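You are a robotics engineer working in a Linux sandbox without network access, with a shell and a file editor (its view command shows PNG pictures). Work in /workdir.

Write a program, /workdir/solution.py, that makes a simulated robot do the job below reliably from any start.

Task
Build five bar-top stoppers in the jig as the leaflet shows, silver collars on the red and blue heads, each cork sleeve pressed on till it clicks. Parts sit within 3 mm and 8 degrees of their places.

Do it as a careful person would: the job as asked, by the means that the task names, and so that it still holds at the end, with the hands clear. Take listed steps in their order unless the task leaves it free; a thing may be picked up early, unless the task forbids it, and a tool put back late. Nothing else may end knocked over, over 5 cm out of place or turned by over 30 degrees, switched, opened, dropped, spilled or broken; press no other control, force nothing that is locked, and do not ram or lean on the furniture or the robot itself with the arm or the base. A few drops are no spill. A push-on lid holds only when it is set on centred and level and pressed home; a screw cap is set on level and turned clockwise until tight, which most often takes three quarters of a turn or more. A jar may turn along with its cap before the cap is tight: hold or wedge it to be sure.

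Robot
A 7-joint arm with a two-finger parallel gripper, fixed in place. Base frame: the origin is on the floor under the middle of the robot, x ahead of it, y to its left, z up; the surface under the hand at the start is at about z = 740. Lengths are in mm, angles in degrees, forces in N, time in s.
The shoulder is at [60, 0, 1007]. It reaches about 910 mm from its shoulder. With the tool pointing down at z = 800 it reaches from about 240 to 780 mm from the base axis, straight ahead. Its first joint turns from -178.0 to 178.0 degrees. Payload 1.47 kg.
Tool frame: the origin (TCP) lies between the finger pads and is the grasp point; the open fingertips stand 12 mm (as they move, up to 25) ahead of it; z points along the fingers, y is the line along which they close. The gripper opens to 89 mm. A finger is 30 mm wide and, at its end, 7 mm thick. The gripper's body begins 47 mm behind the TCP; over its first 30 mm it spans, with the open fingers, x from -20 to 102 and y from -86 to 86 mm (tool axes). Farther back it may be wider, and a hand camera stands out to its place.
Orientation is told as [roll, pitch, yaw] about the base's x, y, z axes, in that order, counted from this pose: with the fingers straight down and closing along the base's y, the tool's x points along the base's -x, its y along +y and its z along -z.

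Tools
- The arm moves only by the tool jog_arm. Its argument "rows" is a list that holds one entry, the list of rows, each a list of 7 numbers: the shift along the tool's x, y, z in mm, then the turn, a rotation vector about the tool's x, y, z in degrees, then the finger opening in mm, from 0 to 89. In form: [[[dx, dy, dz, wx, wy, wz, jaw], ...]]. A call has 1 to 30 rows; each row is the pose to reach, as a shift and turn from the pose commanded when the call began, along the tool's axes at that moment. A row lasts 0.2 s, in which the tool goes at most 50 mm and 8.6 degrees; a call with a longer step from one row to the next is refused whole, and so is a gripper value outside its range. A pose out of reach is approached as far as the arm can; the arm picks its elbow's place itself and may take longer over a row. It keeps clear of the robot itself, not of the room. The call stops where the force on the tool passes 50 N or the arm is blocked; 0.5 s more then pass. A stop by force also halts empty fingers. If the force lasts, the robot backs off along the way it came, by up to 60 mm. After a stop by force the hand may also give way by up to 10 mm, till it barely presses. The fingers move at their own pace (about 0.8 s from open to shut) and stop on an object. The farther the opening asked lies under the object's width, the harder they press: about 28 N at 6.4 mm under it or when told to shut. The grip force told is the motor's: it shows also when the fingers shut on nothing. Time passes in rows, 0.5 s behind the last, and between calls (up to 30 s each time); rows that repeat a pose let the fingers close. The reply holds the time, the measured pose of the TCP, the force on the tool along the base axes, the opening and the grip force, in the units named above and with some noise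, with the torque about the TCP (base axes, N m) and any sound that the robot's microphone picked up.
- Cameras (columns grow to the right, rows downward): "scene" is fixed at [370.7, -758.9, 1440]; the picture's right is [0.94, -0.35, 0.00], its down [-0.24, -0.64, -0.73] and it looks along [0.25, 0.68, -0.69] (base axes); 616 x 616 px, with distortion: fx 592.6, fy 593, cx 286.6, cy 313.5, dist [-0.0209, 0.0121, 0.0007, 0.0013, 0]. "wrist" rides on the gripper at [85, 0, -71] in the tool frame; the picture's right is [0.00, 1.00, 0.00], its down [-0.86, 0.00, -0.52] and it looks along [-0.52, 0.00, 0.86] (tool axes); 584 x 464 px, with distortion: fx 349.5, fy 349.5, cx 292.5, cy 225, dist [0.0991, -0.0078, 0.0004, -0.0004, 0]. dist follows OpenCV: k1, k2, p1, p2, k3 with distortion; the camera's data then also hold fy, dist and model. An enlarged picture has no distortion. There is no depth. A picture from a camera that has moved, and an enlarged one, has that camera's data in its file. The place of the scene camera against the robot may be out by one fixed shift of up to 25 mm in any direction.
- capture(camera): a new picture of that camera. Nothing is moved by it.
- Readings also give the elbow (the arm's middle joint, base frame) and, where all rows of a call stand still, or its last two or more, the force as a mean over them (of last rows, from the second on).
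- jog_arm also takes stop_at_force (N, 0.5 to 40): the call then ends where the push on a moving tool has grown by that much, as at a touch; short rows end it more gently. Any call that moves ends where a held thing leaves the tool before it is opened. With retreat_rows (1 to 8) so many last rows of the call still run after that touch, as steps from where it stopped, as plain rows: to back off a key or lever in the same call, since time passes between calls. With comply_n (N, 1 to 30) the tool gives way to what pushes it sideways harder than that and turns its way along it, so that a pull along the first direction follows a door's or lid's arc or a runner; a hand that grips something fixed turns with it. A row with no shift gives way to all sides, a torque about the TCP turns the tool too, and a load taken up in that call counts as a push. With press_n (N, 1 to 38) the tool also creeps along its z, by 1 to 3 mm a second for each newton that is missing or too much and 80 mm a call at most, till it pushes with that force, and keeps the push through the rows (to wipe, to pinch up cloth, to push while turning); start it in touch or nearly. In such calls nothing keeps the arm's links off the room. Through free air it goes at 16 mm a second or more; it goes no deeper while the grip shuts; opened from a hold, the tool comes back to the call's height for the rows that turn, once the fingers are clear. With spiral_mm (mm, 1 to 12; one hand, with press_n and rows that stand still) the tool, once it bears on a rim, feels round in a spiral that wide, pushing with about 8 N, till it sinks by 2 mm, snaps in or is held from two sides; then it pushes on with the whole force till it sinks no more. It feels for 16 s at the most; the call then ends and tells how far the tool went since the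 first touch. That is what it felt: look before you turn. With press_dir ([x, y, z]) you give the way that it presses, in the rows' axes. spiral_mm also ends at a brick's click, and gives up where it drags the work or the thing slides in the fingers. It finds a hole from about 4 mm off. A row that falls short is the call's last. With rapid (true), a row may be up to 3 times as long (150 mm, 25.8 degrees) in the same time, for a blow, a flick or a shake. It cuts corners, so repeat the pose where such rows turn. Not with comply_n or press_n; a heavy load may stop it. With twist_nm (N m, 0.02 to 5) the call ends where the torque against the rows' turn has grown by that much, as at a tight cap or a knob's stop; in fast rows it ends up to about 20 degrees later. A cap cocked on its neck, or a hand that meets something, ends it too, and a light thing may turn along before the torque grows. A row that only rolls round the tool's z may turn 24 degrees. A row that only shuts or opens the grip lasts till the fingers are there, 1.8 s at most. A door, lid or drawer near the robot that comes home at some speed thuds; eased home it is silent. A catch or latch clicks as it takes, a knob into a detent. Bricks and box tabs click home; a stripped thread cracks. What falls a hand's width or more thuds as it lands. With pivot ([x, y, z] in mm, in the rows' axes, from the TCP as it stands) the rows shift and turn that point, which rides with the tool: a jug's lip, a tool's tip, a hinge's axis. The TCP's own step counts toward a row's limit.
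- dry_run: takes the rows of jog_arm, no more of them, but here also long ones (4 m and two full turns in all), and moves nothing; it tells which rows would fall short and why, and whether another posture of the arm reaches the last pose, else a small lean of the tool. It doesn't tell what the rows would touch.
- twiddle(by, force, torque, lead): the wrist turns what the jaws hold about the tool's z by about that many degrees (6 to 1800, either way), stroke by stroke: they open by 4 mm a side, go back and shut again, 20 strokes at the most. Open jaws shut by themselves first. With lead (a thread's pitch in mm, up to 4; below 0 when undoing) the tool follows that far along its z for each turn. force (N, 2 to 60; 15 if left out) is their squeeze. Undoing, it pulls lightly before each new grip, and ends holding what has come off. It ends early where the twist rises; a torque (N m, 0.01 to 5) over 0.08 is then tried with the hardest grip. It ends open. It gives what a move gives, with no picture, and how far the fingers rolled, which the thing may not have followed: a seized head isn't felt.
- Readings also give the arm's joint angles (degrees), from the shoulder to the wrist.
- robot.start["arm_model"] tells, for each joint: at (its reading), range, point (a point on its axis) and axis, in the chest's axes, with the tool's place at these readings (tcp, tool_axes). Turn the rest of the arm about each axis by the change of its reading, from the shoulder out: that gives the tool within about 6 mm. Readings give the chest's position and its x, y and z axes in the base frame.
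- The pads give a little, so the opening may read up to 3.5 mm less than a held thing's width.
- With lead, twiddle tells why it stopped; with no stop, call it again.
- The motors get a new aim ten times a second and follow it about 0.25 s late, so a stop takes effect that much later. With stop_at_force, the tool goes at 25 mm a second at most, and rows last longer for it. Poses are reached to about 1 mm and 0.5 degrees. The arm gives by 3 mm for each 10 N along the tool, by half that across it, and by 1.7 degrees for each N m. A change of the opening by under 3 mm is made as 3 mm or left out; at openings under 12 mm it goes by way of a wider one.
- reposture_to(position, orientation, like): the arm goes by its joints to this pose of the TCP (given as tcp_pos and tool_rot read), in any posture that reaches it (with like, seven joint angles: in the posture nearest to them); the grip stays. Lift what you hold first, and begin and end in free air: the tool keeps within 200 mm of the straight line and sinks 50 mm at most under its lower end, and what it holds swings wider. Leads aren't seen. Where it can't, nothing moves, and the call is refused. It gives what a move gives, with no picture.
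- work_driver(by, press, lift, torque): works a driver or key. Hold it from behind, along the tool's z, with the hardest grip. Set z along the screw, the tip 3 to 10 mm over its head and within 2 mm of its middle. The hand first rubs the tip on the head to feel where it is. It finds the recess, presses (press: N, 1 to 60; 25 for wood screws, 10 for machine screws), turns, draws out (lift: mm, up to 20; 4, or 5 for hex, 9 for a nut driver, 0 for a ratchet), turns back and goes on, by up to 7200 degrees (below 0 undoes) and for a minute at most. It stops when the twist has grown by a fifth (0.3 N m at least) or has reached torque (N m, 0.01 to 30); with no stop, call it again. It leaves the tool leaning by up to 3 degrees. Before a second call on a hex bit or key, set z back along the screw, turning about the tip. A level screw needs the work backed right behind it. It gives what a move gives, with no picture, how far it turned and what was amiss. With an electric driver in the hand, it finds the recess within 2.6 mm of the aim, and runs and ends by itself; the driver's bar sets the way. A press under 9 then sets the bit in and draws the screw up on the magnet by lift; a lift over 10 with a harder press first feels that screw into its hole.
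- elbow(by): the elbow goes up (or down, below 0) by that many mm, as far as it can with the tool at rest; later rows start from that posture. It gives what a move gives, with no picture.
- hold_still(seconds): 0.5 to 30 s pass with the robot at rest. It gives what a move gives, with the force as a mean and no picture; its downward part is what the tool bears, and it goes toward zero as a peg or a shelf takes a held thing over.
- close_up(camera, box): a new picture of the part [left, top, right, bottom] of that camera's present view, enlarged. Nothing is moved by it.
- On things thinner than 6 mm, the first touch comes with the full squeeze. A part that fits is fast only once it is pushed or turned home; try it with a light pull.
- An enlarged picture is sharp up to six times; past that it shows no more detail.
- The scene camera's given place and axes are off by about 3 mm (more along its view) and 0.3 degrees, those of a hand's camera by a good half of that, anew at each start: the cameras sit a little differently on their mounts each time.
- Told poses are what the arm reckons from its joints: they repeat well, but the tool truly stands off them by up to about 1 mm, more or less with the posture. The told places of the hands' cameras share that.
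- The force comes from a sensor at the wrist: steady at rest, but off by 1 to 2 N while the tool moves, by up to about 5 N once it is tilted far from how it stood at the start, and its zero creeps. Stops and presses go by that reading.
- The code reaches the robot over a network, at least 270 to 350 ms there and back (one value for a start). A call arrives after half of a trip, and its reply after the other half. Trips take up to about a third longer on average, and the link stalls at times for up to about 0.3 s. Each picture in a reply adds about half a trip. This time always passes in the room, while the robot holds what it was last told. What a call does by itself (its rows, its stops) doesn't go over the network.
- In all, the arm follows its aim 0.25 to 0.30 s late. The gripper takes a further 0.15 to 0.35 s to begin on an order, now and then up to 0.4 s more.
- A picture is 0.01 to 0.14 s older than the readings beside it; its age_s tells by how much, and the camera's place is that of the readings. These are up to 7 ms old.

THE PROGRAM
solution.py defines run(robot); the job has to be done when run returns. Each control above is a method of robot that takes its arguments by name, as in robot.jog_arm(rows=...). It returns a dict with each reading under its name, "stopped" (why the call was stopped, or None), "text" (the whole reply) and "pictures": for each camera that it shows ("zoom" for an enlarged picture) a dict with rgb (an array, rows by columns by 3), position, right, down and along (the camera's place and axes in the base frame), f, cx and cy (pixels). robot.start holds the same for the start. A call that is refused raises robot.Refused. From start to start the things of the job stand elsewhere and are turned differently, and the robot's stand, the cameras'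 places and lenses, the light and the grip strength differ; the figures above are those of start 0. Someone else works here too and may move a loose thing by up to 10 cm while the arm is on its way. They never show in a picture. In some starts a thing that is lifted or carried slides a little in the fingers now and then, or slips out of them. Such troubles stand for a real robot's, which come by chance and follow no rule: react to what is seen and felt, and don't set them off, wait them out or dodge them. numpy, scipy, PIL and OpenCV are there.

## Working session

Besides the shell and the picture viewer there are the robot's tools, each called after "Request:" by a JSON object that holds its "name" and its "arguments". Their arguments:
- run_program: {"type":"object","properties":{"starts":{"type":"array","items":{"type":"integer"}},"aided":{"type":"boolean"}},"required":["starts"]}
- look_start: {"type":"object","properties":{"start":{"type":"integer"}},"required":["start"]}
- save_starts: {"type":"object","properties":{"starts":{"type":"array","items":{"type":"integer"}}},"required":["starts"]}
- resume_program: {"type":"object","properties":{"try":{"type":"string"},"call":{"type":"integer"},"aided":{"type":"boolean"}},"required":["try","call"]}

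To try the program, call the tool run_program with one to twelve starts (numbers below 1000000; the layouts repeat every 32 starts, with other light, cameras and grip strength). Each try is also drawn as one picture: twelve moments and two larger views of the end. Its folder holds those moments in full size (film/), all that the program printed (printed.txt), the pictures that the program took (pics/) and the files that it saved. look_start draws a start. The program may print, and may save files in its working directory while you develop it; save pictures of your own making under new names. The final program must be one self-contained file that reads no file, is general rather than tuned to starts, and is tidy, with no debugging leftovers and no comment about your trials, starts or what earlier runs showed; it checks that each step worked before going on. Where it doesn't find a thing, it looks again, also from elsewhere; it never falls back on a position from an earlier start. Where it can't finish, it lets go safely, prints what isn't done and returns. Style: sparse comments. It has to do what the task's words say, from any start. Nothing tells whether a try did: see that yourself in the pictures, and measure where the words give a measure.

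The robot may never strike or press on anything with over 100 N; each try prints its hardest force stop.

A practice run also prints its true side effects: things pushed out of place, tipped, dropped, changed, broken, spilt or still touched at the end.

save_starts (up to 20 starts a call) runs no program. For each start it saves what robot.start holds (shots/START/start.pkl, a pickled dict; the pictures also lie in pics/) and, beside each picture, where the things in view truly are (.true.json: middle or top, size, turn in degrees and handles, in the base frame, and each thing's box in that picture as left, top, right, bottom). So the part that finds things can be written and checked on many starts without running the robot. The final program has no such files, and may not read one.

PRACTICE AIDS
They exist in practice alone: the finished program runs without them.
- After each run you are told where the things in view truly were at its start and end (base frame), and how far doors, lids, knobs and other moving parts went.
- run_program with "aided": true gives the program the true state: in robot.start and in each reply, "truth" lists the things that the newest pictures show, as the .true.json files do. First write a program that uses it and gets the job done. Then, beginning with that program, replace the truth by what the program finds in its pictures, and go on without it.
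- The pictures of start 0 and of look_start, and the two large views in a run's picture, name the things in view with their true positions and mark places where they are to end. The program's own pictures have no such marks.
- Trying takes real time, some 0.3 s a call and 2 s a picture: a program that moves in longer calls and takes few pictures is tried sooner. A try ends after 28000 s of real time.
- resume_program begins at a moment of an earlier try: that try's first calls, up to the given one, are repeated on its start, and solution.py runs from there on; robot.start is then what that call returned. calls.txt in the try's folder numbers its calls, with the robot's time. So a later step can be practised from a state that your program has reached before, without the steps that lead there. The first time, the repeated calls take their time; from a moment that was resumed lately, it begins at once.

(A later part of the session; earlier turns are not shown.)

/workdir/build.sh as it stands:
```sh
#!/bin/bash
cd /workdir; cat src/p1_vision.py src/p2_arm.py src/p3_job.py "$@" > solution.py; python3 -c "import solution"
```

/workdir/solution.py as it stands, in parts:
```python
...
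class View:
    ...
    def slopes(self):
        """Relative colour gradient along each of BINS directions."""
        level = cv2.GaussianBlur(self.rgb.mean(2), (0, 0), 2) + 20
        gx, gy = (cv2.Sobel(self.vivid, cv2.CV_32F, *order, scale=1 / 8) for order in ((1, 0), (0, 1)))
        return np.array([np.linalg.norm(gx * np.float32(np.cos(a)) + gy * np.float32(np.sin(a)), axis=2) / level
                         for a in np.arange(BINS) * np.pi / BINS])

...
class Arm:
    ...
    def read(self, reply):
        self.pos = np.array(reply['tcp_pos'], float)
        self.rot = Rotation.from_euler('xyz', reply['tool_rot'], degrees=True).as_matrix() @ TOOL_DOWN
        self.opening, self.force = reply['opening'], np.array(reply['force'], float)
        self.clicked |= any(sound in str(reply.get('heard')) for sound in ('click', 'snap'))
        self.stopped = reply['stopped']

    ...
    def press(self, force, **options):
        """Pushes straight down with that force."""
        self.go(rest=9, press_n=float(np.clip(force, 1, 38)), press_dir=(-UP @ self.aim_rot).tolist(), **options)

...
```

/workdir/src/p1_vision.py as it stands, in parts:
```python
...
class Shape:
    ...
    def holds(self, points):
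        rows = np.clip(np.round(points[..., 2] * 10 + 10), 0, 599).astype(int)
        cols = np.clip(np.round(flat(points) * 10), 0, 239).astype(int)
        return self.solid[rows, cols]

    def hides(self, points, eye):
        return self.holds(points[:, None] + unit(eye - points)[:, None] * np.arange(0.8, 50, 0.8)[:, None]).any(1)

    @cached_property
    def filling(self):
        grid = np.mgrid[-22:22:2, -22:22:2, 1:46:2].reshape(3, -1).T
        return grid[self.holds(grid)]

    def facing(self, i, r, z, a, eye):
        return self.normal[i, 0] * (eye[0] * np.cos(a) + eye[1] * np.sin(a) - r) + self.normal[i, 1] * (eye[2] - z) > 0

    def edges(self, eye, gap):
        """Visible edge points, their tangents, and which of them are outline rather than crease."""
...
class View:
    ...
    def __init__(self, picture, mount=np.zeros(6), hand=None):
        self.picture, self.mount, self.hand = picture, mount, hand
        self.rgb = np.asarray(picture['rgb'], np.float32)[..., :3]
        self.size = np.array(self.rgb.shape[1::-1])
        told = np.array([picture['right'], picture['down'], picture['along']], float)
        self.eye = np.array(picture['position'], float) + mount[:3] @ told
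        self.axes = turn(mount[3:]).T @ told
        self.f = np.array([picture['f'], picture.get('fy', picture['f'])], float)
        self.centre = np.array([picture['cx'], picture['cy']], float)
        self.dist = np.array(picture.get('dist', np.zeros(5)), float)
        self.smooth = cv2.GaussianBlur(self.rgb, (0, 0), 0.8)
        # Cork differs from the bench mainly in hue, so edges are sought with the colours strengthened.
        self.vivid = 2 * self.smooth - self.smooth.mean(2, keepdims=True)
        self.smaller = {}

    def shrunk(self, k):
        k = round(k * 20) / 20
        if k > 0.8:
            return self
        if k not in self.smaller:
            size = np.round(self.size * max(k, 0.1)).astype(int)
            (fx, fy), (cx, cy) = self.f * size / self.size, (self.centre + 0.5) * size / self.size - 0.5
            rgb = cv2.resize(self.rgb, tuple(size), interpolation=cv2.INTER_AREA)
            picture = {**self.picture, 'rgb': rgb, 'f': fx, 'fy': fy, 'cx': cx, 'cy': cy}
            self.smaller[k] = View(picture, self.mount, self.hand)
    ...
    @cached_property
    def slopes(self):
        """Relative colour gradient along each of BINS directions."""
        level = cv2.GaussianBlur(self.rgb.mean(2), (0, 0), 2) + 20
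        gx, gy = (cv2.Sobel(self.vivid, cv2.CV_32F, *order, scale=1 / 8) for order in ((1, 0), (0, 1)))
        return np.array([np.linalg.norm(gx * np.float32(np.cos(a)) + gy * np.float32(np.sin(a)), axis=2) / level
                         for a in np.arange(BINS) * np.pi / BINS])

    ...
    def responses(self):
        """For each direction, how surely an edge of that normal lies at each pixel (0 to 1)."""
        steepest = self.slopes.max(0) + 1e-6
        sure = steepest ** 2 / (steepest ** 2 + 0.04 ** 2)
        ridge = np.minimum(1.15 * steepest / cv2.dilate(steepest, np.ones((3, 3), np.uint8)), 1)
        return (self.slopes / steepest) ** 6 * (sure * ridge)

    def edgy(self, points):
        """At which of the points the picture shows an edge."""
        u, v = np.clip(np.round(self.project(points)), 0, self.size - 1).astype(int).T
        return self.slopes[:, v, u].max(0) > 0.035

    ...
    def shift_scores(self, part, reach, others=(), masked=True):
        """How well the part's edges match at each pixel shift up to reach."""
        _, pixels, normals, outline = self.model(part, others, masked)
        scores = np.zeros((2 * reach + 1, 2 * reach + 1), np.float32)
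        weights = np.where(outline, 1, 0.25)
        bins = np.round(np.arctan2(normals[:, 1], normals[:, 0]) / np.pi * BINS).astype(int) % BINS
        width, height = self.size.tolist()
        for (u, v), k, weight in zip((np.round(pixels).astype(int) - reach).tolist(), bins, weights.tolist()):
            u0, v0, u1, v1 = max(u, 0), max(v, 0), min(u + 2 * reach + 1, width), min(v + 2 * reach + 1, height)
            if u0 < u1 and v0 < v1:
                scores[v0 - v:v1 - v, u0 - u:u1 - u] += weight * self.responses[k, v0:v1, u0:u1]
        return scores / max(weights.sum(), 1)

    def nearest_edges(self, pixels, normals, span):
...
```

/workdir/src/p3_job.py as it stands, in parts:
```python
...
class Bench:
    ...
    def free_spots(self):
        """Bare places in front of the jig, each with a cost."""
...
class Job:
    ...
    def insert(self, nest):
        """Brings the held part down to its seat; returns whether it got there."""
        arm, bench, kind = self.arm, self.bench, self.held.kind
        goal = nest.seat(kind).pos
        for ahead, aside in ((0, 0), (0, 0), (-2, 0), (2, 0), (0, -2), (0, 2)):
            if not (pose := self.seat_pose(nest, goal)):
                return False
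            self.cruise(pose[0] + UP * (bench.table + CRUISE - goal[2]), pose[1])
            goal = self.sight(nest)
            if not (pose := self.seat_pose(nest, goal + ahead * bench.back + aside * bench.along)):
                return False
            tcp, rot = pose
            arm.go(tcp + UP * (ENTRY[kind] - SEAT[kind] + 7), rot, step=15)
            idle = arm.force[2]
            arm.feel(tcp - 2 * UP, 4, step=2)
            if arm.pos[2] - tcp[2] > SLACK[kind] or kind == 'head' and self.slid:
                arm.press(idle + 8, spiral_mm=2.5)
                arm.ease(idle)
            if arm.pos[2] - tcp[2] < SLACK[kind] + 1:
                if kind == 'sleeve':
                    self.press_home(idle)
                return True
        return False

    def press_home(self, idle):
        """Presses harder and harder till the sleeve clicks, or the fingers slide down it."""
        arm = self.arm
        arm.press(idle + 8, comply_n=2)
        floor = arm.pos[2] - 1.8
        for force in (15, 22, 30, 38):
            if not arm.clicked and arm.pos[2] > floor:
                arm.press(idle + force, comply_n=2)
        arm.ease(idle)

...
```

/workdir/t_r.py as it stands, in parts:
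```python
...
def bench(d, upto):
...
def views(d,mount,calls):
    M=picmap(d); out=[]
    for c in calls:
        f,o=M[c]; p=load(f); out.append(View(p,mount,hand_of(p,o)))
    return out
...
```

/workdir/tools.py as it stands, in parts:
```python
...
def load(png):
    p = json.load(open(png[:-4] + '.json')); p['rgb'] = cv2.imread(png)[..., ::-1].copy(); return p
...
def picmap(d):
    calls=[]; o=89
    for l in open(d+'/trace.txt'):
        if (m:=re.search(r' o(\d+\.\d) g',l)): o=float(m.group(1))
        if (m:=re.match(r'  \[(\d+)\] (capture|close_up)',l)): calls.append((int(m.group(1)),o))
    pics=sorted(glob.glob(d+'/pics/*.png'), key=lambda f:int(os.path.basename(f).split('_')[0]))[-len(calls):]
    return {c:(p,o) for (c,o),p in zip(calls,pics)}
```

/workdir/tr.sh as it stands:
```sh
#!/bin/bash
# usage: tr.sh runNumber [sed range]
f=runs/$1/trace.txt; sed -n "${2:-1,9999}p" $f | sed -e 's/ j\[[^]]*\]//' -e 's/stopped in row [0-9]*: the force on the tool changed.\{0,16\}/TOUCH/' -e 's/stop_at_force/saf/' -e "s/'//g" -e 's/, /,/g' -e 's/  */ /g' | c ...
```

```bash
cd /workdir && python3 - <<'E'
def sub(path, a, b):
    s = open(path).read(); assert s.count(a) == 1, (a, s.count(a)); open(path, 'w').write(s.replace(a, b))
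J = 'src/p3_job.py'
sub(J, """                    self.press_home(idle)
                return True""", """                    self.press_home(idle, 15)  # Any harder, and it would slide in the fingers.
                return True""")
sub(J, """    def press_home(self, idle):
        \"\"\"Presses harder and harder till the sleeve clicks, or the fingers slide down it.\"\"\"
        arm = self.arm
        arm.press(idle + 8, comply_n=2)
        floor = arm.pos[2] - 1.8
        for force in (15, 22, 30, 38):
            if not arm.clicked and arm.pos[2] > floor:
""", """    def press_home(self, idle, most):
        \"\"\"Presses harder and harder, up to that force, till the sleeve clicks or the hand slips.\"\"\"
        arm = self.arm
        arm.press(idle + 8, comply_n=2)
        floor = arm.pos[2] - 3
        for force in (15, 22, 30, 38):
            if force <= most and not arm.clicked and arm.pos[2] > floor:
""")
sub(J, "            self.press_home(idle)\n", "            self.press_home(idle, 38)\n")
E
./build.sh src/dev.py; cat t_r.py | head -30; cat > t_e.py <<'E'
from t_r import *
import solution as S
for d in sorted(glob.glob('runs/01[46]_*')):
    M=picmap(d); calls=sorted(M)[:9]; b,mount=bench(d,calls[-1]+3); V=views(d,mount,calls[:5]); out=[]
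    for gain in (0,1):
        for v in V:
            v.vivid=v.smooth+gain*(v.smooth-v.smooth.mean(2,keepdims=True)); v.__dict__.pop('slopes',None)
        b.overview=V; c=[x[0] for x in b.free_spots()]
        out.append((round(np.mean([(v.slopes.max(0)>0.035).mean() for v in V]),3), np.round([c[0],c[4],c[9]],1)))
    print(d,out)
E
python3 t_e.py
```

```text
import sys,time
from tools import *
import solution
from solution import *
from solution import _show
def bench(d, upto):
    mount,grey,table=info(d); T=open(d+'/trace.txt').read(); T=T[:T.index(f'  [{upto}] ')]
    b=Bench(View(load(d+'/pics/000_scene.png'))); b.grey=grey; b.table=table
    l=[l for l in T.split('\n') if l.startswith('mount')][0]
    b.nests=[Nest(vec(p),c,[]) for c,p in re.findall(r'<nest (\w+) \[(.*?)\]>',l)]
    b.set_jig(np.array([n.pos for n in b.nests]))
    for n in b.nests:
        k=int(([0]+re.findall(rf'stack {n.colour} (\d)',T))[-1])
        for kind in STEPS[:k]: n.stack.append(n.seat(kind))
    return b,mount
def views(d,mount,calls):
    M=picmap(d); out=[]
    for c in calls:
        f,o=M[c]; p=load(f); out.append(View(p,mount,hand_of(p,o)))
    return out
if __name__=='__main__':
  for d,upto,sv,rv,kind,col in (('runs/015_start40',94,(94,96,98,100,102),(85,87,104),'head','blue'),('runs/015_start36',439,(439,441,443,445,447),(436,449,443),'sleeve','cork'),('runs/015_start37',392,(392,394,396,398,400),(402,405),'collar','gold')):
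    b,mount=bench(d,upto); V=views(d,mount,sv)
    for v in V: b.update(v)
    print('loose',_show([p for p in b.loose if p.kind==kind]))
    g=b.suspects(V,kind,col)
    r=b.resolve(views(d,mount,rv),g[0])
runs/014_start0 [(np.float64(0.189), array([3.3, 4.3, 4.7])), (np.float64(0.202), array([3.3, 4.3, 4.7]))]
runs/014_start11 [(np.float64(0.195), array([1.9, 2.8, 4.4])), (np.float64(0.208), array([1.9, 2.8, 4.4]))]
runs/014_start12 [(np.float64(0.188), array([ 3.8,  4.3, 13.1])), (np.float64(0.201), array([ 3.8,  4.4, 13.6]))]
runs/014_start13 [(np.float64(0.216), array([ 4.1, 10.7, 38.8])), (np.float64(0.235), array([ 4.6, 11.4, 42.6]))]
runs/014_start14 [(np.float64(0.198), array([1.9, 2.9, 4.4])), (np.float64(0.209), array([1.9, 2.9, 4.4]))]
runs/014_start15 [(np.float64(0.189), array([ 3.8,  4.4, 10.3])), (np.float64(0.201), array([ 3.8,  4.4, 11.5]))]
runs/014_start2 [(np.float64(0.185), array([2.3, 3.3, 4.7])), (np.float64(0.197), array([2.3, 3.3, 4.7]))]
runs/014_start35 [(np.float64(0.201), array([ 3.7,  4.8, 30.1])), (np.float64(0.216), array([ 3.7,  4.8, 30.4]))]
runs/016_start32 [(np.float64(0.218), array([3.8, 4.7, 9.2])), (np.float64(0.237), array([3.8, 4.8, 9.7]))]
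runs/016_start34 [(np.float64(0.227), array([4.6, 5.1, 6.7])), (np.float64(0.249), array([4.7, 5.4, 7.1]))]
runs/016_start41 [(np.float64(0.191), array([2.4, 4.4, 5.2])), (np.float64(0.202), array([2.4, 4.4, 5.4]))]
runs/016_start42 [(np.float64(0.203), array([3.3, 4.3, 6.9])), (np.float64(0.215), array([3.3, 4.3, 6.9]))]
runs/016_start43 [(np.float64(0.196), array([1.9, 2.8, 3.9])), (np.float64(0.208), array([1.9, 2.8, 3.9]))]
runs/016_start44 [(np.float64(0.236), array([ 4.1,  8.6, 29.1])), (np.float64(0.259), array([ 4.1,  9.3, 31.4]))]
```

Request:
{"name": "run_program", "arguments": {"starts": [45,46,47,65,67,68,69,70,71,72,73,74]}}

```text
start 45: the program ran to its end; ended at 1021 s after 380 calls; force stops 0; side effects: none; picture: runs/017_start45/film.png
truly, at the start (base frame, mm): stopper head middle [687.0, 319.0, 766.0], turned -91.0 degrees; stopper collar middle [762.0, -49.0, 744.0], turned -1.0 degrees; stopper head middle [613.0, 227.0, 766.0], turned -91.0 degrees; stopper collar middle [490.0, -60.0, 744.0], turned 75.0 degrees; stopper head middle [615.0, 350.0, 766.0], turned -91.0 degrees; stopper collar middle [521.0, 34.0, 744.0], turned 137.0 degrees; stopper head middle [686.0, 255.0, 766.0], turned -91.0 degrees; stopper collar middle [821.0, 220.0, 744.0], turned -54.0 degrees; stopper head middle [614.0, 289.0, 766.0], turned -91.0 degrees; stopper collar middle [713.0, -1.0, 744.0], turned -125.0 degrees; cork sleeve middle [561.0, -293.0, 756.0], turned -117.0 degrees; cork sleeve middle [532.0, -348.0, 756.0], turned -117.0 degrees; cork sleeve middle [503.0, -403.0, 756.0], turned -117.0 degrees; cork sleeve middle [611.0, -353.0, 756.0], turned -117.0 degrees; cork sleeve middle [581.0, -410.0, 756.0], turned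 -117.0 degrees; sleeve tray middle [564.0, -365.0, 747.0], turned -117.0 degrees
truly, at the end (base frame, mm): stopper head middle [635.0, 36.0, 776.0], turned -117.0 degrees; stopper collar middle [635.0, -80.0, 776.0], turned 63.0 degrees; stopper head middle [635.0, -22.0, 776.0], turned -108.0 degrees; stopper collar middle [635.0, -22.0, 776.0], turned 58.0 degrees; stopper head middle [635.0, -80.0, 776.0], turned -109.0 degrees; stopper collar middle [635.0, -196.0, 776.0], turned 179.0 degrees; stopper head middle [635.0, -138.0, 776.0], turned -103.0 degrees; stopper collar middle [635.0, -138.0, 776.0], turned -20.0 degrees; stopper head middle [635.0, -196.0, 776.0], turned -106.0 degrees; stopper collar middle [635.0, 36.0, 776.0], turned -64.0 degrees; cork sleeve middle [635.0, 36.0, 793.0], turned -138.0 degrees; cork sleeve middle [635.0, -80.0, 793.0], turned -134.0 degrees; cork sleeve middle [635.0, -196.0, 793.0], turned -128.0 degrees; cork sleeve middle [635.0, -22.0, 793.0], turned -122.0 degrees; cork sleeve middle [635.0, -138.0, 793.0], turned -115.0 degrees; sleeve tray middle [564.0, -365.0, 747.0], turned -117.0 degrees
All five stoppers are built, and each sleeve clicked.

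start 46: the program ran to its end; ended at 997 s after 386 calls; force stops 0; side effects: none; picture: runs/017_start46/film.png
truly, at the start (base frame, mm): stopper head middle [623.0, 452.0, 766.0], turned -110.0 degrees; stopper collar middle [702.0, -192.0, 744.0], turned -106.0 degrees; stopper head middle [524.0, 388.0, 766.0], turned -110.0 degrees; stopper collar middle [684.0, -38.0, 744.0], turned -75.0 degrees; stopper head middle [566.0, 504.0, 766.0], turned -110.0 degrees; stopper collar middle [668.0, -108.0, 744.0], turned -46.0 degrees; stopper head middle [601.0, 391.0, 766.0], turned -110.0 degrees; stopper collar middle [431.0, 0.0, 744.0], turned 173.0 degrees; stopper head middle [545.0, 446.0, 766.0], turned -110.0 degrees; stopper collar middle [702.0, 188.0, 744.0], turned 134.0 degrees; cork sleeve middle [531.0, -222.0, 756.0], turned -84.0 degrees; cork sleeve middle [538.0, -284.0, 756.0], turned -84.0 degrees; cork sleeve middle [545.0, -346.0, 756.0], turned -84.0 degrees; cork sleeve middle [606.0, -244.0, 756.0], turned -84.0 degrees; cork sleeve middle [613.0, -308.0, 756.0], turned -84.0 degrees; sleeve tray middle [573.0, -280.0, 747.0], turned -84.0 degrees
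truly, at the end (base frame, mm): stopper head middle [585.0, 186.0, 776.0], turned -154.0 degrees; stopper collar middle [586.0, 186.0, 776.0], turned -77.0 degrees; stopper head middle [585.0, 128.0, 776.0], turned -149.0 degrees; stopper collar middle [585.0, 12.0, 776.0], turned -13.0 degrees; stopper head middle [585.0, 70.0, 776.0], turned -148.0 degrees; stopper collar middle [585.0, -46.0, 776.0], turned 17.0 degrees; stopper head middle [585.0, 12.0, 776.0], turned -147.0 degrees; stopper collar middle [585.0, 128.0, 776.0], turned -136.0 degrees; stopper head middle [585.0, -46.0, 776.0], turned -144.0 degrees; stopper collar middle [585.0, 70.0, 776.0], turned 163.0 degrees; cork sleeve middle [585.0, -46.0, 793.0], turned -101.0 degrees; cork sleeve middle [585.0, 70.0, 793.0], turned -97.0 degrees; cork sleeve middle [585.0, 186.0, 793.0], turned -107.0 degrees; cork sleeve middle [585.0, 12.0, 793.0], turned -88.0 degrees; cork sleeve middle [585.0, 128.0, 793.0], turned -84.0 degrees; leaflet middle [856.0, 42.0, 873.0], turned -87.0 degrees
All five stoppers are built, and each sleeve clicked.

start 47: the simulator could not run this start; take another

start 65: the simulator could not run this start; take another

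start 67: the program ran to its end; ended at 1064 s after 397 calls; force stops 0; side effects: none; picture: runs/017_start67/film.png
truly, at the start (base frame, mm): stopper head middle [568.0, 304.0, 766.0], turned -52.0 degrees; stopper collar middle [694.0, -152.0, 744.0], turned 31.0 degrees; stopper head middle [568.0, 185.0, 766.0], turned -52.0 degrees; stopper collar middle [533.0, -18.0, 744.0], turned -77.0 degrees; stopper head middle [492.0, 283.0, 766.0], turned -52.0 degrees; stopper collar middle [526.0, -108.0, 744.0], turned -65.0 degrees; stopper head middle [607.0, 253.0, 766.0], turned -52.0 degrees; stopper collar middle [686.0, -62.0, 744.0], turned -77.0 degrees; stopper head middle [530.0, 234.0, 766.0], turned -52.0 degrees; stopper collar middle [736.0, -66.0, 744.0], turned 33.0 degrees; cork sleeve middle [573.0, -310.0, 756.0], turned -109.0 degrees; cork sleeve middle [553.0, -368.0, 756.0], turned -109.0 degrees; cork sleeve middle [533.0, -427.0, 756.0], turned -109.0 degrees; cork sleeve middle [631.0, -361.0, 756.0], turned -109.0 degrees; cork sleeve middle [611.0, -422.0, 756.0], turned -109.0 degrees; sleeve tray middle [587.0, -380.0, 747.0], turned -109.0 degrees
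truly, at the end (base frame, mm): stopper head middle [635.0, 86.0, 776.0], turned -89.0 degrees; stopper collar middle [635.0, -145.0, 776.0], turned 13.0 degrees; stopper head middle [635.0, 28.0, 776.0], turned -68.0 degrees; stopper collar middle [636.0, 28.0, 776.0], turned -24.0 degrees; stopper head middle [635.0, -30.0, 776.0], turned -90.0 degrees; stopper collar middle [635.0, 86.0, 776.0], turned 16.0 degrees; stopper head middle [635.0, -88.0, 776.0], turned -77.0 degrees; stopper collar middle [635.0, -88.0, 776.0], turned -74.0 degrees; stopper head middle [635.0, -146.0, 776.0], turned -58.0 degrees; stopper collar middle [635.0, -30.0, 776.0], turned 104.0 degrees; cork sleeve middle [635.0, -146.0, 793.0], turned -107.0 degrees; cork sleeve middle [635.0, -30.0, 793.0], turned -153.0 degrees; cork sleeve middle [635.0, 86.0, 793.0], turned -116.0 degrees; cork sleeve middle [635.0, -88.0, 793.0], turned -45.0 degrees; cork sleeve middle [635.0, 28.0, 793.0], turned -62.0 degrees; leaflet middle [890.0, -133.0, 873.0], turned -89.0 degrees
All five stoppers are built, and each sleeve clicked.

start 68: the program ran to its end; ended at 1142 s after 455 calls; force stops 0; side effects: none; picture: runs/017_start68/film.png
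truly, at the start (base frame, mm): stopper head middle [545.0, 245.0, 766.0], turned -107.0 degrees; stopper collar middle [592.0, -347.0, 744.0], turned 121.0 degrees; stopper head middle [449.0, 175.0, 766.0], turned -107.0 degrees; stopper collar middle [765.0, 39.0, 744.0], turned 75.0 degrees; stopper head middle [484.0, 294.0, 766.0], turned -107.0 degrees; stopper collar middle [477.0, -132.0, 744.0], turned -21.0 degrees; stopper head middle [526.0, 183.0, 766.0], turned -107.0 degrees; stopper collar middle [432.0, -75.0, 744.0], turned -88.0 degrees; stopper head middle [466.0, 234.0, 766.0], turned -107.0 degrees; stopper collar middle [425.0, -304.0, 744.0], turned -83.0 degrees; cork sleeve middle [485.0, -442.0, 756.0], turned -87.0 degrees; cork sleeve middle [488.0, -504.0, 756.0], turned -87.0 degrees; cork sleeve middle [491.0, -566.0, 756.0], turned -87.0 degrees; cork sleeve middle [558.0, -469.0, 756.0], turned -87.0 degrees; cork sleeve middle [561.0, -533.0, 756.0], turned -87.0 degrees; head tray middle [501.0, 224.0, 747.0], turned -107.0 degrees
truly, at the end (base frame, mm): stopper head middle [585.0, -14.0, 776.0], turned -131.0 degrees; stopper collar middle [586.0, -246.0, 776.0], turned -171.0 degrees; stopper head middle [585.0, -72.0, 776.0], turned -136.0 degrees; stopper collar middle [585.0, -71.0, 776.0], turned 50.0 degrees; stopper head middle [585.0, -130.0, 776.0], turned 59.0 degrees; stopper collar middle [585.0, -130.0, 776.0], turned -16.0 degrees; stopper head middle [585.0, -188.0, 776.0], turned -126.0 degrees; stopper collar middle [585.0, -188.0, 776.0], turned -46.0 degrees; stopper head middle [585.0, -246.0, 776.0], turned -121.0 degrees; stopper collar middle [585.0, -14.0, 776.0], turned -61.0 degrees; cork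 sleeve middle [585.0, -246.0, 793.0], turned -106.0 degrees; cork sleeve middle [585.0, -130.0, 793.0], turned -92.0 degrees; cork sleeve middle [585.0, -14.0, 793.0], turned -96.0 degrees; cork sleeve middle [585.0, -188.0, 793.0], turned -97.0 degrees; cork sleeve middle [585.0, -72.0, 793.0], turned -90.0 degrees; leaflet middle [893.0, -239.0, 873.0], turned -100.0 degrees
All five stoppers are built, and each sleeve clicked.

start 69: the simulator could not run this start; take another

start 70: the simulator could not run this start; take another

start 71: the program ran to its end; ended at 913 s after 355 calls; force stops 0; side effects: none; picture: runs/017_start71/film.png
truly, at the start (base frame, mm): stopper head middle [522.0, 296.0, 766.0], turned -85.0 degrees; stopper collar middle [680.0, 60.0, 744.0], turned 76.0 degrees; stopper head middle [458.0, 196.0, 766.0], turned -85.0 degrees; stopper collar middle [432.0, -98.0, 744.0], turned -102.0 degrees; stopper head middle [447.0, 320.0, 766.0], turned -85.0 degrees; stopper collar middle [504.0, -9.0, 744.0], turned 0.0 degrees; stopper head middle [527.0, 232.0, 766.0], turned -85.0 degrees; stopper collar middle [689.0, -130.0, 744.0], turned 72.0 degrees; stopper head middle [453.0, 258.0, 766.0], turned -85.0 degrees; stopper collar middle [473.0, -196.0, 744.0], turned 24.0 degrees; cork sleeve middle [571.0, -364.0, 756.0], turned -105.0 degrees; cork sleeve middle [556.0, -424.0, 756.0], turned -105.0 degrees; cork sleeve middle [540.0, -484.0, 756.0], turned -105.0 degrees; cork sleeve middle [633.0, -411.0, 756.0], turned -105.0 degrees; cork sleeve middle [617.0, -473.0, 756.0], turned -105.0 degrees; sleeve tray middle [590.0, -433.0, 747.0], turned -105.0 degrees
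truly, at the end (base frame, mm): stopper head middle [585.0, 36.0, 776.0], turned -120.0 degrees; stopper collar middle [585.0, 36.0, 776.0], turned 149.0 degrees; stopper head middle [585.0, -22.0, 776.0], turned -101.0 degrees; stopper collar middle [585.0, -22.0, 776.0], turned -26.0 degrees; stopper head middle [585.0, -80.0, 776.0], turned -115.0 degrees; stopper collar middle [585.0, -80.0, 776.0], turned 44.0 degrees; stopper head middle [585.0, -138.0, 776.0], turned -113.0 degrees; stopper collar middle [585.0, -138.0, 776.0], turned 135.0 degrees; stopper head middle [585.0, -196.0, 776.0], turned -119.0 degrees; stopper collar middle [585.0, -196.0, 776.0], turned 107.0 degrees; cork sleeve middle [585.0, 36.0, 793.0], turned -119.0 degrees; cork sleeve middle [585.0, -80.0, 793.0], turned -126.0 degrees; cork sleeve middle [585.0, -196.0, 793.0], turned -119.0 degrees; cork sleeve middle [585.0, -22.0, 793.0], turned -102.0 degrees; cork sleeve middle [585.0, -138.0, 793.0], turned -110.0 degrees; leaflet middle [879.0, -76.0, 873.0], turned -91.0 degrees
All five stoppers are built, and each sleeve clicked.

start 72: the program ran to its end; ended at 1037 s after 386 calls; force stops 0; side effects: none; picture: runs/017_start72/film.png
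truly, at the start (base frame, mm): stopper head middle [593.0, 297.0, 766.0], turned -123.0 degrees; stopper collar middle [782.0, -215.0, 744.0], turned 154.0 degrees; stopper head middle [481.0, 257.0, 766.0], turned -123.0 degrees; stopper collar middle [790.0, 176.0, 744.0], turned 96.0 degrees; stopper head middle [548.0, 361.0, 766.0], turned -123.0 degrees; stopper collar middle [724.0, 305.0, 744.0], turned 59.0 degrees; stopper head middle [558.0, 243.0, 766.0], turned -123.0 degrees; stopper collar middle [703.0, 93.0, 744.0], turned -124.0 degrees; stopper head middle [515.0, 309.0, 766.0], turned -123.0 degrees; stopper collar middle [494.0, -9.0, 744.0], turned 132.0 degrees; cork sleeve middle [544.0, -337.0, 756.0], turned -65.0 degrees; cork sleeve middle [571.0, -393.0, 756.0], turned -65.0 degrees; cork sleeve middle [598.0, -449.0, 756.0], turned -65.0 degrees; cork sleeve middle [622.0, -333.0, 756.0], turned -65.0 degrees; cork sleeve middle [650.0, -391.0, 756.0], turned -65.0 degrees; sleeve tray middle [603.0, -378.0, 747.0], turned -65.0 degrees
truly, at the end (base frame, mm): stopper head middle [635.0, 86.0, 776.0], turned -150.0 degrees; stopper collar middle [635.0, -30.0, 776.0], turned -147.0 degrees; stopper head middle [635.0, 28.0, 776.0], turned -148.0 degrees; stopper collar middle [635.0, -88.0, 776.0], turned 81.0 degrees; stopper head middle [635.0, -30.0, 776.0], turned -150.0 degrees; stopper collar middle [635.0, -145.0, 776.0], turned 78.0 degrees; stopper head middle [635.0, -88.0, 776.0], turned -149.0 degrees; stopper collar middle [635.0, 28.0, 776.0], turned -163.0 degrees; stopper head middle [635.0, -146.0, 776.0], turned -146.0 degrees; stopper collar middle [635.0, 86.0, 776.0], turned -165.0 degrees; cork sleeve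 middle [635.0, 28.0, 793.0], turned -69.0 degrees; cork sleeve middle [635.0, -88.0, 793.0], turned -87.0 degrees; cork sleeve middle [635.0, -146.0, 793.0], turned -74.0 degrees; cork sleeve middle [635.0, 86.0, 793.0], turned -72.0 degrees; cork sleeve middle [635.0, -30.0, 793.0], turned -71.0 degrees; leaflet middle [927.0, -73.0, 873.0], turned -92.0 degrees
All five stoppers are built, and each sleeve clicked.

start 73: the program ran to its end; ended at 1078 s after 395 calls; force stops 0; side effects: none; picture: runs/017_start73/film.png
truly, at the start (base frame, mm): stopper head middle [603.0, 292.0, 766.0], turned -102.0 degrees; stopper collar middle [485.0, -42.0, 744.0], turned 59.0 degrees; stopper head middle [513.0, 215.0, 766.0], turned -102.0 degrees; stopper collar middle [735.0, -338.0, 744.0], turned 75.0 degrees; stopper head middle [539.0, 337.0, 766.0], turned -102.0 degrees; stopper collar middle [744.0, 174.0, 744.0], turned -10.0 degrees; stopper head middle [590.0, 230.0, 766.0], turned -102.0 degrees; stopper collar middle [768.0, -130.0, 744.0], turned 23.0 degrees; stopper head middle [526.0, 276.0, 766.0], turned -102.0 degrees; stopper collar middle [743.0, -228.0, 744.0], turned -151.0 degrees; cork sleeve middle [560.0, -351.0, 756.0], turned -110.0 degrees; cork sleeve middle [539.0, -409.0, 756.0], turned -110.0 degrees; cork sleeve middle [518.0, -467.0, 756.0], turned -110.0 degrees; cork sleeve middle [618.0, -403.0, 756.0], turned -110.0 degrees; cork sleeve middle [596.0, -464.0, 756.0], turned -110.0 degrees; sleeve tray middle [573.0, -421.0, 747.0], turned -110.0 degrees
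truly, at the end (base frame, mm): stopper head middle [635.0, 36.0, 776.0], turned -118.0 degrees; stopper collar middle [635.0, 36.0, 776.0], turned 107.0 degrees; stopper head middle [635.0, -22.0, 776.0], turned -119.0 degrees; stopper collar middle [635.0, -138.0, 776.0], turned 147.0 degrees; stopper head middle [635.0, -80.0, 776.0], turned -121.0 degrees; stopper collar middle [636.0, -196.0, 776.0], turned -23.0 degrees; stopper head middle [635.0, -138.0, 776.0], turned -108.0 degrees; stopper collar middle [635.0, -22.0, 776.0], turned 106.0 degrees; stopper head middle [635.0, -196.0, 776.0], turned -129.0 degrees; stopper collar middle [635.0, -80.0, 776.0], turned -73.0 degrees; cork sleeve middle [635.0, 36.0, 793.0], turned -112.0 degrees; cork sleeve middle [635.0, -80.0, 793.0], turned -117.0 degrees; cork sleeve middle [635.0, -196.0, 793.0], turned -143.0 degrees; cork sleeve middle [635.0, -22.0, 793.0], turned -111.0 degrees; cork sleeve middle [635.0, -138.0, 793.0], turned -111.0 degrees; leaflet middle [929.0, -108.0, 873.0], turned -91.0 degrees
All five stoppers are built, and each sleeve clicked.

start 74: the program ran to its end; ended at 1085 s after 395 calls; force stops 0; side effects: none; picture: runs/017_start74/film.png
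truly, at the start (base frame, mm): stopper head middle [610.0, 250.0, 766.0], turned -110.0 degrees; stopper collar middle [738.0, 150.0, 744.0], turned 87.0 degrees; stopper head middle [510.0, 186.0, 766.0], turned -110.0 degrees; stopper collar middle [487.0, -69.0, 744.0], turned 120.0 degrees; stopper head middle [552.0, 303.0, 766.0], turned -110.0 degrees; stopper collar middle [736.0, -73.0, 744.0], turned 87.0 degrees; stopper head middle [588.0, 190.0, 766.0], turned -110.0 degrees; stopper collar middle [436.0, -224.0, 744.0], turned 53.0 degrees; stopper head middle [531.0, 244.0, 766.0], turned -110.0 degrees; stopper collar middle [654.0, 64.0, 744.0], turned -2.0 degrees; cork sleeve middle [481.0, -339.0, 756.0], turned -108.0 degrees; cork sleeve middle [462.0, -398.0, 756.0], turned -108.0 degrees; cork sleeve middle [443.0, -457.0, 756.0], turned -108.0 degrees; cork sleeve middle [540.0, -389.0, 756.0], turned -108.0 degrees; cork sleeve middle [521.0, -450.0, 756.0], turned -108.0 degrees; sleeve tray middle [496.0, -409.0, 747.0], turned -108.0 degrees
truly, at the end (base frame, mm): stopper head middle [585.0, 36.0, 776.0], turned -119.0 degrees; stopper collar middle [585.0, 35.0, 776.0], turned 118.0 degrees; stopper head middle [585.0, -22.0, 776.0], turned -121.0 degrees; stopper collar middle [585.0, -138.0, 776.0], turned 44.0 degrees; stopper head middle [585.0, -80.0, 776.0], turned -124.0 degrees; stopper collar middle [585.0, -196.0, 776.0], turned 51.0 degrees; stopper head middle [585.0, -138.0, 776.0], turned -120.0 degrees; stopper collar middle [585.0, -22.0, 776.0], turned 55.0 degrees; stopper head middle [585.0, -196.0, 776.0], turned -126.0 degrees; stopper collar middle [585.0, -80.0, 776.0], turned -34.0 degrees; cork sleeve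 middle [585.0, -196.0, 793.0], turned -116.0 degrees; cork sleeve middle [585.0, -80.0, 793.0], turned -114.0 degrees; cork sleeve middle [585.0, 36.0, 793.0], turned -108.0 degrees; cork sleeve middle [585.0, -138.0, 793.0], turned -101.0 degrees; cork sleeve middle [585.0, -22.0, 793.0], turned -111.0 degrees; leaflet middle [882.0, -134.0, 873.0], turned -89.0 degrees
All five stoppers are built, and each sleeve clicked.
```

```bash
cd /workdir; ls runs | grep 017; python3 anom.py 017 2>&1 | cut -c1-900
```

```text
017_start45
017_start46
017_start47
017_start65
017_start67
017_start68
017_start69
017_start70
017_start71
017_start72
017_start73
017_start74
017_start45 grip 22 spirals 11 snaps 5 repos 5 | @267 push_top sleeve cork  None; @304 push_top sleeve cork  None; @365 push_top sleeve cork  None | All five stoppers are built, and each sleeve clicked.
017_start46 grip 28 spirals 6 snaps 5 repos 5 | @242 push_top sleeve cork  None; @277 push_top sleeve cork  None; @336 push_top sleeve cork  None; @371 push_top sleeve cork  None | All five stoppers are built, and each sleeve clicked.
017_start47 grip 0 spirals 0 snaps 0 repos 5 |  | 
017_start65 grip 0 spirals 0 snaps 0 repos 5 |  | 
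017_start67 grip 22 spirals 16 snaps 5 repos 5 | @135 resight collar; @135 slide collar [-1.4 -0.  -3. ] -17deg; @276 push_top sleeve cork  None; @312 push_top sleeve cork  None; @348 push_top sleeve cork  None; @382 push_top sleeve cork  None | All five stoppers are built, and each sleeve clicked.
017_start68 grip 22 spirals 10 snaps 5 repos 10 | @61 grasp head white  False; @75 STOP the held thing left the tool ; @75 insert nest white  Lost(); @96 suspects 1 61s; @104 resolve head ax[-0.07 -1. -0. ] s0.93> 4s; @112 insert nest white  False; @121 put_down ) ->  None; @303 push_top sleeve cork  None; @343 push_top sleeve cork  None; @381 push_top sleeve cork  None; @440 push_top sleeve cork  None | All five stoppers are built, and each sleeve clicked.
017_start69 grip 0 spirals 0 snaps 0 repos 5 |  | 
017_start70 grip 0 spirals 0 snaps 0 repos 5 |  | 
017_start71 grip 28 spirals 6 snaps 5 repos 5 | @259 push_top sleeve cork  None; @294 push_top sleeve cork  None; @309 slide sleeve [0.5 0.  1. ] 1deg | All five stoppers are built, and each sleeve clicked.
017_start72 grip 22 spirals 15 snaps 5 repos 5 | @255 push_top sleeve cork  None; @289 push_top sleeve cork  None; @348 push_top sleeve cork  None | All five stoppers are built, and each sleeve clicked.
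017_start73 grip 22 spirals 15 snaps 5 repos 5 | @252 push_top sleeve cork  None; @288 push_top sleeve cork  None; @346 push_top sleeve cork  None; @380 push_top sleeve cork  None | All five stoppers are built, and each sleeve clicked.
017_start74 grip 22 spirals 6 snaps 5 repos 5 | @114 grasp collar gold  False; @249 push_top sleeve cork  None; @284 push_top sleeve cork  None; @321 push_top sleeve cork  None; @356 push_top sleeve cork  None | All five stoppers are built, and each sleeve clicked.
```

```bash
cd /workdir && for s in 47 65 69 70; do echo == $s; ls runs/017_start$s runs/017_start$s/pics | tr '\n' ' '; echo; tail -3 runs/017_start$s/trace.txt | cut -c1-200; tail -3 runs/017_start$s/calls.txt 2>/dev/null; cat runs/017_start$s/printed.txt; done; free -m; nproc; cat /sys/fs/cgroup/memory.max /sys/fs/cgroup/memory.events /sys/fs/cgroup/memory.peak 2>/dev/null; dmesg 2>/dev/null | tail -5
```

```text
== 47
runs/017_start47: pics printed.txt solution.py trace.txt  runs/017_start47/pics: 000_scene.json 000_scene.png 000_wrist.json 000_wrist.png 002_wrist.json 002_wrist.png 005_wrist.json 005_wrist.png 007_wrist.json 007_wrist.png 009_wrist.json 009_wrist.png 012_wrist.json 012_wrist.png 
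  [8] capture 
  [9] t12.6 repo  p[440.7, -403.9, 1040.3] r[0.0, 30.8, 133.3] F[0.0, 1.5, 0.1] o88.9 g0.1 j[-46, -6, -1, 123, 0, 32, 0]  
  [10] capture 
== 65
runs/017_start65: pics printed.txt solution.py trace.txt  runs/017_start65/pics: 000_scene.json 000_scene.png 000_wrist.json 000_wrist.png 002_wrist.json 002_wrist.png 005_wrist.json 005_wrist.png 007_wrist.json 007_wrist.png 009_wrist.json 009_wrist.png 012_wrist.json 012_wrist.png 015_wrist.json 015_wrist.png 017_wrist.json 017_wrist.png 020_wrist.json 020_wrist.png 022_wrist.json 022_wrist.png 
  [16] capture 
  [17] t34.4 jog_  p[637.9, -33.3, 859.7] r[0.1, -0.1, 179.8] F[-0.1, 0.0, 0.1] o88.9 g0.1 j[-35, 33, 39, 98, -24, 58, 12]  
  [18] capture 
== 69
runs/017_start69: pics printed.txt solution.py trace.txt  runs/017_start69/pics: 000_scene.json 000_scene.png 000_wrist.json 000_wrist.png 002_wrist.json 002_wrist.png 005_wrist.json 005_wrist.png 007_wrist.json 007_wrist.png 009_wrist.json 009_wrist.png 012_wrist.json 012_wrist.png 015_wrist.json 015_wrist.png 017_wrist.json 017_wrist.png 020_wrist.json 020_wrist.png 022_wrist.json 022_wrist.png 
  [16] capture 
  [17] t34.3 jog_  p[586.0, 120.1, 859.7] r[-0.1, -0.1, 179.8] F[-0.1, 0.0, -0.1] o88.7 g0.0 j[6, 20, 8, 109, -3, 51, 15]  
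  [18] capture 
== 70
runs/017_start70: pics printed.txt solution.py trace.txt  runs/017_start70/pics: 000_scene.json 000_scene.png 000_wrist.json 000_wrist.png 002_wrist.json 002_wrist.png 005_wrist.json 005_wrist.png 007_wrist.json 007_wrist.png 009_wrist.json 009_wrist.png 012_wrist.json 012_wrist.png 
  [8] capture 
  [9] t13.1 repo  p[427.9, -415.5, 1040.0] r[-0.2, 31.2, 131.6] F[-0.2, 0.3, 0.1] o88.8 g0.0 j[-45, -6, -3, 124, 0, 31, 0]  
  [10] capture 
               total        used        free      shared  buff/cache   available
Mem:            3984         363        3586          13         261        3621
Swap:              0           0           0
2
```

```bash
cd /workdir && python3 - <<'E'
def sub(path, a, b):
    s = open(path).read(); assert s.count(a) == 1, (a, s.count(a)); open(path, 'w').write(s.replace(a, b))
V = 'src/p1_vision.py'
sub(V, "self.rgb = np.asarray(picture['rgb'], np.float32)[..., :3]", "self.rgb = np.ascontiguousarray(picture['rgb'])")
sub(V, """        self.smooth = cv2.GaussianBlur(self.rgb, (0, 0), 0.8)
        # Cork differs from the bench mainly in hue, so edges are sought with the colours strengthened.
        self.vivid = 2 * self.smooth - self.smooth.mean(2, keepdims=True)
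        self.smaller = {}
""", """        self.smaller = {}

    @cached_property
    def smooth(self):
        return cv2.GaussianBlur(np.float32(self.rgb), (0, 0), 0.8)

    @cached_property
    def vivid(self):
        \"\"\"The picture with its colours strengthened, since cork differs from the bench mainly in hue.\"\"\"
        return 2 * self.smooth - self.smooth.mean(2, keepdims=True)
""")
sub(V, """    @cached_property
    def slopes(self):""", """    def slopes(self):""")
sub(V, "level = cv2.GaussianBlur(self.rgb.mean(2), (0, 0), 2) + 20", "level = cv2.GaussianBlur(self.rgb.mean(2, np.float32), (0, 0), 2) + 20")
sub(V, """(0 to 1).\"\"\"
        steepest = self.slopes.max(0) + 1e-6
""", """(0 to 255).\"\"\"
        slopes = self.slopes()
        steepest = slopes.max(0) + 1e-6
""")
sub(V, """        return (self.slopes / steepest) ** 6 * (sure * ridge)
""", """        return [np.uint8((slope / steepest) ** 6 * (255 * sure * ridge) + 0.5) for slope in slopes]

    @cached_property
    def edge_map(self):
        return self.slopes().max(0) > 0.035
""")
sub(V, "return self.slopes[:, v, u].max(0) > 0.035", "return self.edge_map[v, u]")
sub(V, """        scores = np.zeros((2 * reach + 1, 2 * reach + 1), np.float32)
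        weights = np.where(outline, 1, 0.25)
""", """        sums = np.zeros((2, 2 * reach + 1, 2 * reach + 1), np.float32)
""")
sub(V, """        for (u, v), k, weight in zip((np.round(pixels).astype(int) - reach).tolist(), bins, weights.tolist()):
""", """        for u, v, k, outer in np.c_[np.round(pixels) - reach, bins, outline].astype(int).tolist():
""")
sub(V, """                scores[v0 - v:v1 - v, u0 - u:u1 - u] += weight * self.responses[k, v0:v1, u0:u1]
        return scores / max(weights.sum(), 1)
""", """                sums[outer, v0 - v:v1 - v, u0 - u:u1 - u] += self.responses[k][v0:v1, u0:u1]
        return (sums[0] + 4 * sums[1]) / np.float32(255 * max(len(outline) + 3 * outline.sum(), 4))
""")
E
./build.sh src/dev.py; python3 t_m.py; python3 -c "
import pickle,glob
s=pickle.load(open(glob.glob('shots/*/start.pkl')[0],'rb')); r=s['pictures']['wrist']['rgb']; print(type(r), r.dtype, r.shape)"
```

```text
import 92 MB peak; 92 now 0.6s
views 98 MB peak; 98 now 0.7s
jig 184 MB peak; 152 now 2.9s
[ 585.67 -247.36  753.24]
calib 226 MB peak; 194 now 4.0s
update 237 MB peak; 206 now 11.3s
18 [0.61 0.64 0.69 0.72 0.72 0.73 0.75 0.75 0.76 0.81 0.81 0.85 0.88 0.96 0.97 0.97 0.98 0.98]
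spots 237 MB peak; 203 now 12.0s
[85, 88, 90, 92, 94, 96]
update2 237 MB peak; 203 now 18.9s
suspects (head, white) -> (<head white [725.2  -50.21 759.82] ax[-0.08 -1.    0.01] s0.93>) 56s
suspects 237 MB peak; 203 now 74.7s
resolve (<head white [725.2  -50.21 759.82] ax[-0.08 -1.    0.01] s0.93>) -> <head white [725.77 -51.22 757.61] ax[-0.07 -1.   -0.  ] s0.93> 4s
resolve 237 MB peak; 204 now 79.3s
<class 'numpy.ndarray'> uint8 (464, 584, 3)
```

```bash
cd /workdir && n=$(grep -n "\[53\]" runs/017_start68/trace.txt | cut -d: -f1); ./tr.sh 017_start68 "$n,$((n+42))" 190; echo ....; n=$(grep -n "\[106\]" runs/017_start74/trace.txt | cut -d: -f1); ./tr.sh 017_start74 "$n,$((n+34))" 190
```

```text
 [53] t156.0 jog_ p[585.5,-187.9,799.5] r[-0.1,-0.1,179.8] F[-0.3,0.0,0.2] o17.8 g0.1 
 [54] t158.2 jog_ p[586.1,-188.3,846.1] r[-0.1,-0.1,179.8] F[-0.3,0.1,-0.1] o17.8 g0.0 
 [55] t160.3 jog_ p[584.9,-187.5,845.2] r[-0.1,-0.1,179.8] F[-0.2,0.2,0.0] o88.9 g0.0 
 [56] close_up 
 match@56 <head blue [ 585.11 -187.56 754.64] ax[0. 0. 1.] s0.94> d[0.03 0.07 0. ]
inspect (<nest blue [ 585.08 -187.62 754.64]>,1) -> None
stack blue 1 of 1 False
 [57] t165.7 jog_ p[484.9,294.9,844.4] r[0.2,-0.1,-145.3] F[-0.4,-0.2,0.1] o88.9 g0.0 
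 [58] capture 
locate (head,white,[ 585.24 -129.55 754.65]) -> (<head white [484.48 294.41 744.81] ax[0. 0. 1.] s0.91>,view)
plan_grasp (<head white [484.48 294.41 744.81] ax[0. 0. 1.] s0.91>,view) -> <grip 0.0 [484.48 294.41 789.57] <yaw 35 tilt 0.0> 23.0>
 [59] t169.0 jog_ p[484.1,294.2,845.3] r[0.1,0.1,-145.3] F[-0.4,-0.1,0.4] o23.1 g0.1 
 [60] t171.3 jog_ {saf: 4} p[484.5,294.4,822.7] r[0.1,0.1,-145.4] F[-0.3,0.0,0.3] o23.1 g0.2 
 [61] close_up 
 match@61 <head white [469.31 296.68 744.9 ] ax[0. 0. 1.] s0.05> d[-15.17 2.27 0.09]
grasp (<head white [484.48 294.41 744.81] ax[0. 0. 1.] s0.91>,<grip 0.0 [484.48 294.41 789.57] <yaw 35 tilt 0.0> 23.0>) -> False
held None
 [62] t173.9 jog_ p[484.3,294.9,845.9] r[0.1,0.2,-145.3] F[-0.3,0.2,0.1] o23.1 g0.1 
 [63] t176.1 jog_ p[484.1,294.6,845.4] r[0.1,0.1,-145.3] F[-0.4,0.1,0.1] o88.9 g0.0 
 [64] capture 
 [65] t179.9 jog_ p[482.0,202.4,845.3] r[-0.2,0.0,-153.9] F[-0.4,0.1,0.1] o88.9 g0.1 
 [66] capture 
locate (head,white,[ 585.24 -129.55 754.65]) -> (<head white [481.9 202.48 745.11] ax[0. 0. 1.] s0.88>,view)
plan_grasp (<head white [481.9 202.48 745.11] ax[0. 0. 1.] s0.88>,view) -> <grip 0.0 [481.9 202.48 789.87] <yaw 26 tilt 0.0> 23.0>
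 [67] t184.2 jog_ p[482.0,202.6,845.2] r[-0.2,0.0,-154.3] F[-0.4,0.2,0.1] o22.4 g0.0 
 [68] t186.5 jog_ {saf: 4} p[481.7,202.4,824.0] r[-0.2,0.0,-154.3] F[-0.6,0.0,0.2] o22.4 g0.0 
 [69] close_up 
 match@69 <head white [481.39 202.42 744.9 ] ax[0. 0. 1.] s0.93> d[-0.51 -0.06 -0.21]
 [70] t188.9 jog_ p[481.6,202.4,824.0] r[-0.2,0.0,-154.3] F[-0.5,0.0,0.2] o22.4 g0.1 
 [71] t191.9 jog_ {saf: 3.5} p[481.3,201.5,789.0] r[-0.2,0.0,-154.3] F[-0.5,-0.1,0.1] o22.4 g0.0 
 [72] t194.0 jog_ p[481.3,201.6,789.2] r[-0.2,0.0,-154.3] F[-0.5,-0.1,0.1] o9.1 g27.6 
 [73] close_up 
 match@73 <head white [481.4 202.13 744.65] ax[0. 0. 1.] s0.95> d[ 0.15 -0.21 0. ]
fit_held (view) -> <head white [ 0.08 0.51 43.54] ax[ 0.02 -0.01 -1. ] s0.96>
grasp (<head white [481.9 202.48 745.11] ax[0. 0. 1.] s0.88>,<grip 0.0 [481.9 202.48 789.87] <yaw 26 tilt 0.0> 23.0>) -> True
held <head white [ 0.02 0.46 44.04] ax[ 0. -0. -1.] s0.95>
 [74] t197.4 jog_ p[481.1,202.4,864.8] r[0.0,-0.3,-154.3] F[-0.6,-0.2,-0.3] o9.1 g28.4 
 [75] t200.9 jog_ p[584.5,-129.9,865.4] r[0.0,0.1,179.5] F[-0.6,-0.1,0.2] o0.0 g22.5 stopped in row 13: the held thing left the tool 
insert (<nest white [ 585.24 -129.55 754.65]>) !! Lost()
 [76] t203.3 jog_ p[584.6,-245.5,845.5] r[0.1,0.1,179.6] F[-0.4,-0.1,0.1] o88.5 g0.1 
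 [77] close_up 
 match@77 <collar gold [ 589.11 -248.06 772.64] ax[0. 0. 1.] s0.41> d[ 4.39 -2.18 0. ]
 match@77 <head green [ 584.61 -245.77 754.64] ax[0. 0. 1.] s0.94> d[-0.3 -0.07 0. ]
....
 [106] t253.5 jog_ p[584.0,36.3,846.4] r[0.0,0.3,-179.7] F[-0.1,0.4,-0.4] o17.9 g0.1 
 [107] t255.7 jog_ p[584.8,36.6,845.9] r[0.2,-0.1,179.9] F[-0.3,0.2,-0.1] o88.8 g0.1 
 [108] close_up 
 match@108 <head black [584.22 35.78 755.27] ax[0. 0. 1.] s0.88> d[-0.18 -0.32 0. ]
inspect (<nest black [584.4 36.1 755.27]>,1) -> None
stack black 1 of 1 False
 [109] t258.8 jog_ p[654.4,-72.4,848.7] r[0.1,19.7,173.7] F[-0.1,0.3,-0.5] o88.8 g0.2 
 [110] t260.9 jog_ p[725.3,-71.4,850.1] r[-0.2,20.2,173.7] F[0.0,0.1,0.5] o88.8 g0.1 
 [111] capture 
locate (collar,gold,[ 584.46 -195.58 755.21]) -> (<collar gold [735.82 -72.82 743.41] ax[0. 0. 1.] s0.73>,view)
plan_grasp (<collar gold [735.82 -72.82 743.41] ax[0. 0. 1.] s0.73>,view) -> <grip 12.6 [735.2 -73.24 772.73] <yaw 34 tilt 22.5> 40.0>
 [112] t275.7 jog_ p[735.2,-73.1,849.6] r[0.3,22.8,-146.1] F[-0.1,0.5,0.0] o40.0 g0.1 
 [113] t279.7 jog_ {saf: 4} p[735.2,-73.1,788.7] r[0.3,22.7,-146.1] F[-0.4,0.3,0.3] o40.0 g0.1 
 [114] close_up 
 match@114 <collar gold [734.38 -85.88 744.57] ax[0. 0. 1.] s0.09> d[ -1.43 -13.06 1.15]
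grasp (<collar gold [735.82 -72.82 743.41] ax[0. 0. 1.] s0.73>,<grip 12.6 [735.2 -73.24 772.73] <yaw 34 tilt 22.5> 40.0>) -> False
held None
 [115] t283.1 jog_ p[735.2,-72.9,849.4] r[0.3,22.7,-146.2] F[-0.1,0.3,0.1] o40.0 g0.2 
 [116] t286.1 jog_ p[727.3,-72.0,850.1] r[-0.1,19.6,174.2] F[-0.1,0.3,0.0] o88.8 g0.1 
 [117] capture 
 [118] t289.5 jog_ p[653.9,-72.1,849.5] r[-0.2,19.6,174.2] F[-0.2,-0.2,-0.2] o88.8 g0.0 
 [119] t291.3 jog_ p[655.0,-2.4,849.6] r[0.1,20.2,179.9] F[-0.4,0.2,0.1] o88.8 g0.1 
 [120] t293.6 jog_ p[713.5,-1.3,850.1] r[0.0,20.1,179.9] F[-0.3,0.2,0.2] o88.8 g0.1 
 [121] capture 
locate (collar,gold,[ 584.46 -195.58 755.21]) -> (<collar gold [721.72 -1.21 744. ] ax[0. 0. 1.] s0.72>,view)
plan_grasp (<collar gold [721.72 -1.21 744. ] ax[0. 0. 1.] s0.72>,view) -> <grip 12.9 [721.24 -1.78 773.32] <yaw 50 tilt 22.5> 40.0>
 [122] t305.0 jog_ p[721.0,-2.3,849.2] r[0.0,22.4,-130.4] F[-0.3,0.5,-0.4] o40.0 g0.0 
 [123] t308.8 jog_ {saf: 4} p[721.2,-1.7,789.3] r[0.0,22.4,-130.4] F[-0.2,0.5,0.0] o40.0 g0.1 
 [124] close_up 
 match@124 <collar gold [721.09 -1.23 741.35] ax[0. 0. 1.] s0.95> d[-0.63 -0.02 -2.65]
 [125] t311.4 jog_ p[720.4,-2.2,787.5] r[0.1,22.4,-130.4] F[-0.1,0.4,0.2] o40.0 g0.1 
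 [126] t313.6 jog_ {saf: 3.5} p[720.6,-1.3,770.1] r[0.1,22.4,-130.4] F[-0.3,0.2,0.1] o40.0 g0.1 
 [127] t316.3 jog_ p[720.5,-1.4,770.3] r[0.1,22.4,-130.4] F[-0.3,0.2,0.2] o26.0 g24.6 
 [128] close_up 
 match@128 <collar gold [720.6 -1.11 741.24] ax[0. 0. 1.] s0.91> d[-0.46 0.14 0. ]
```

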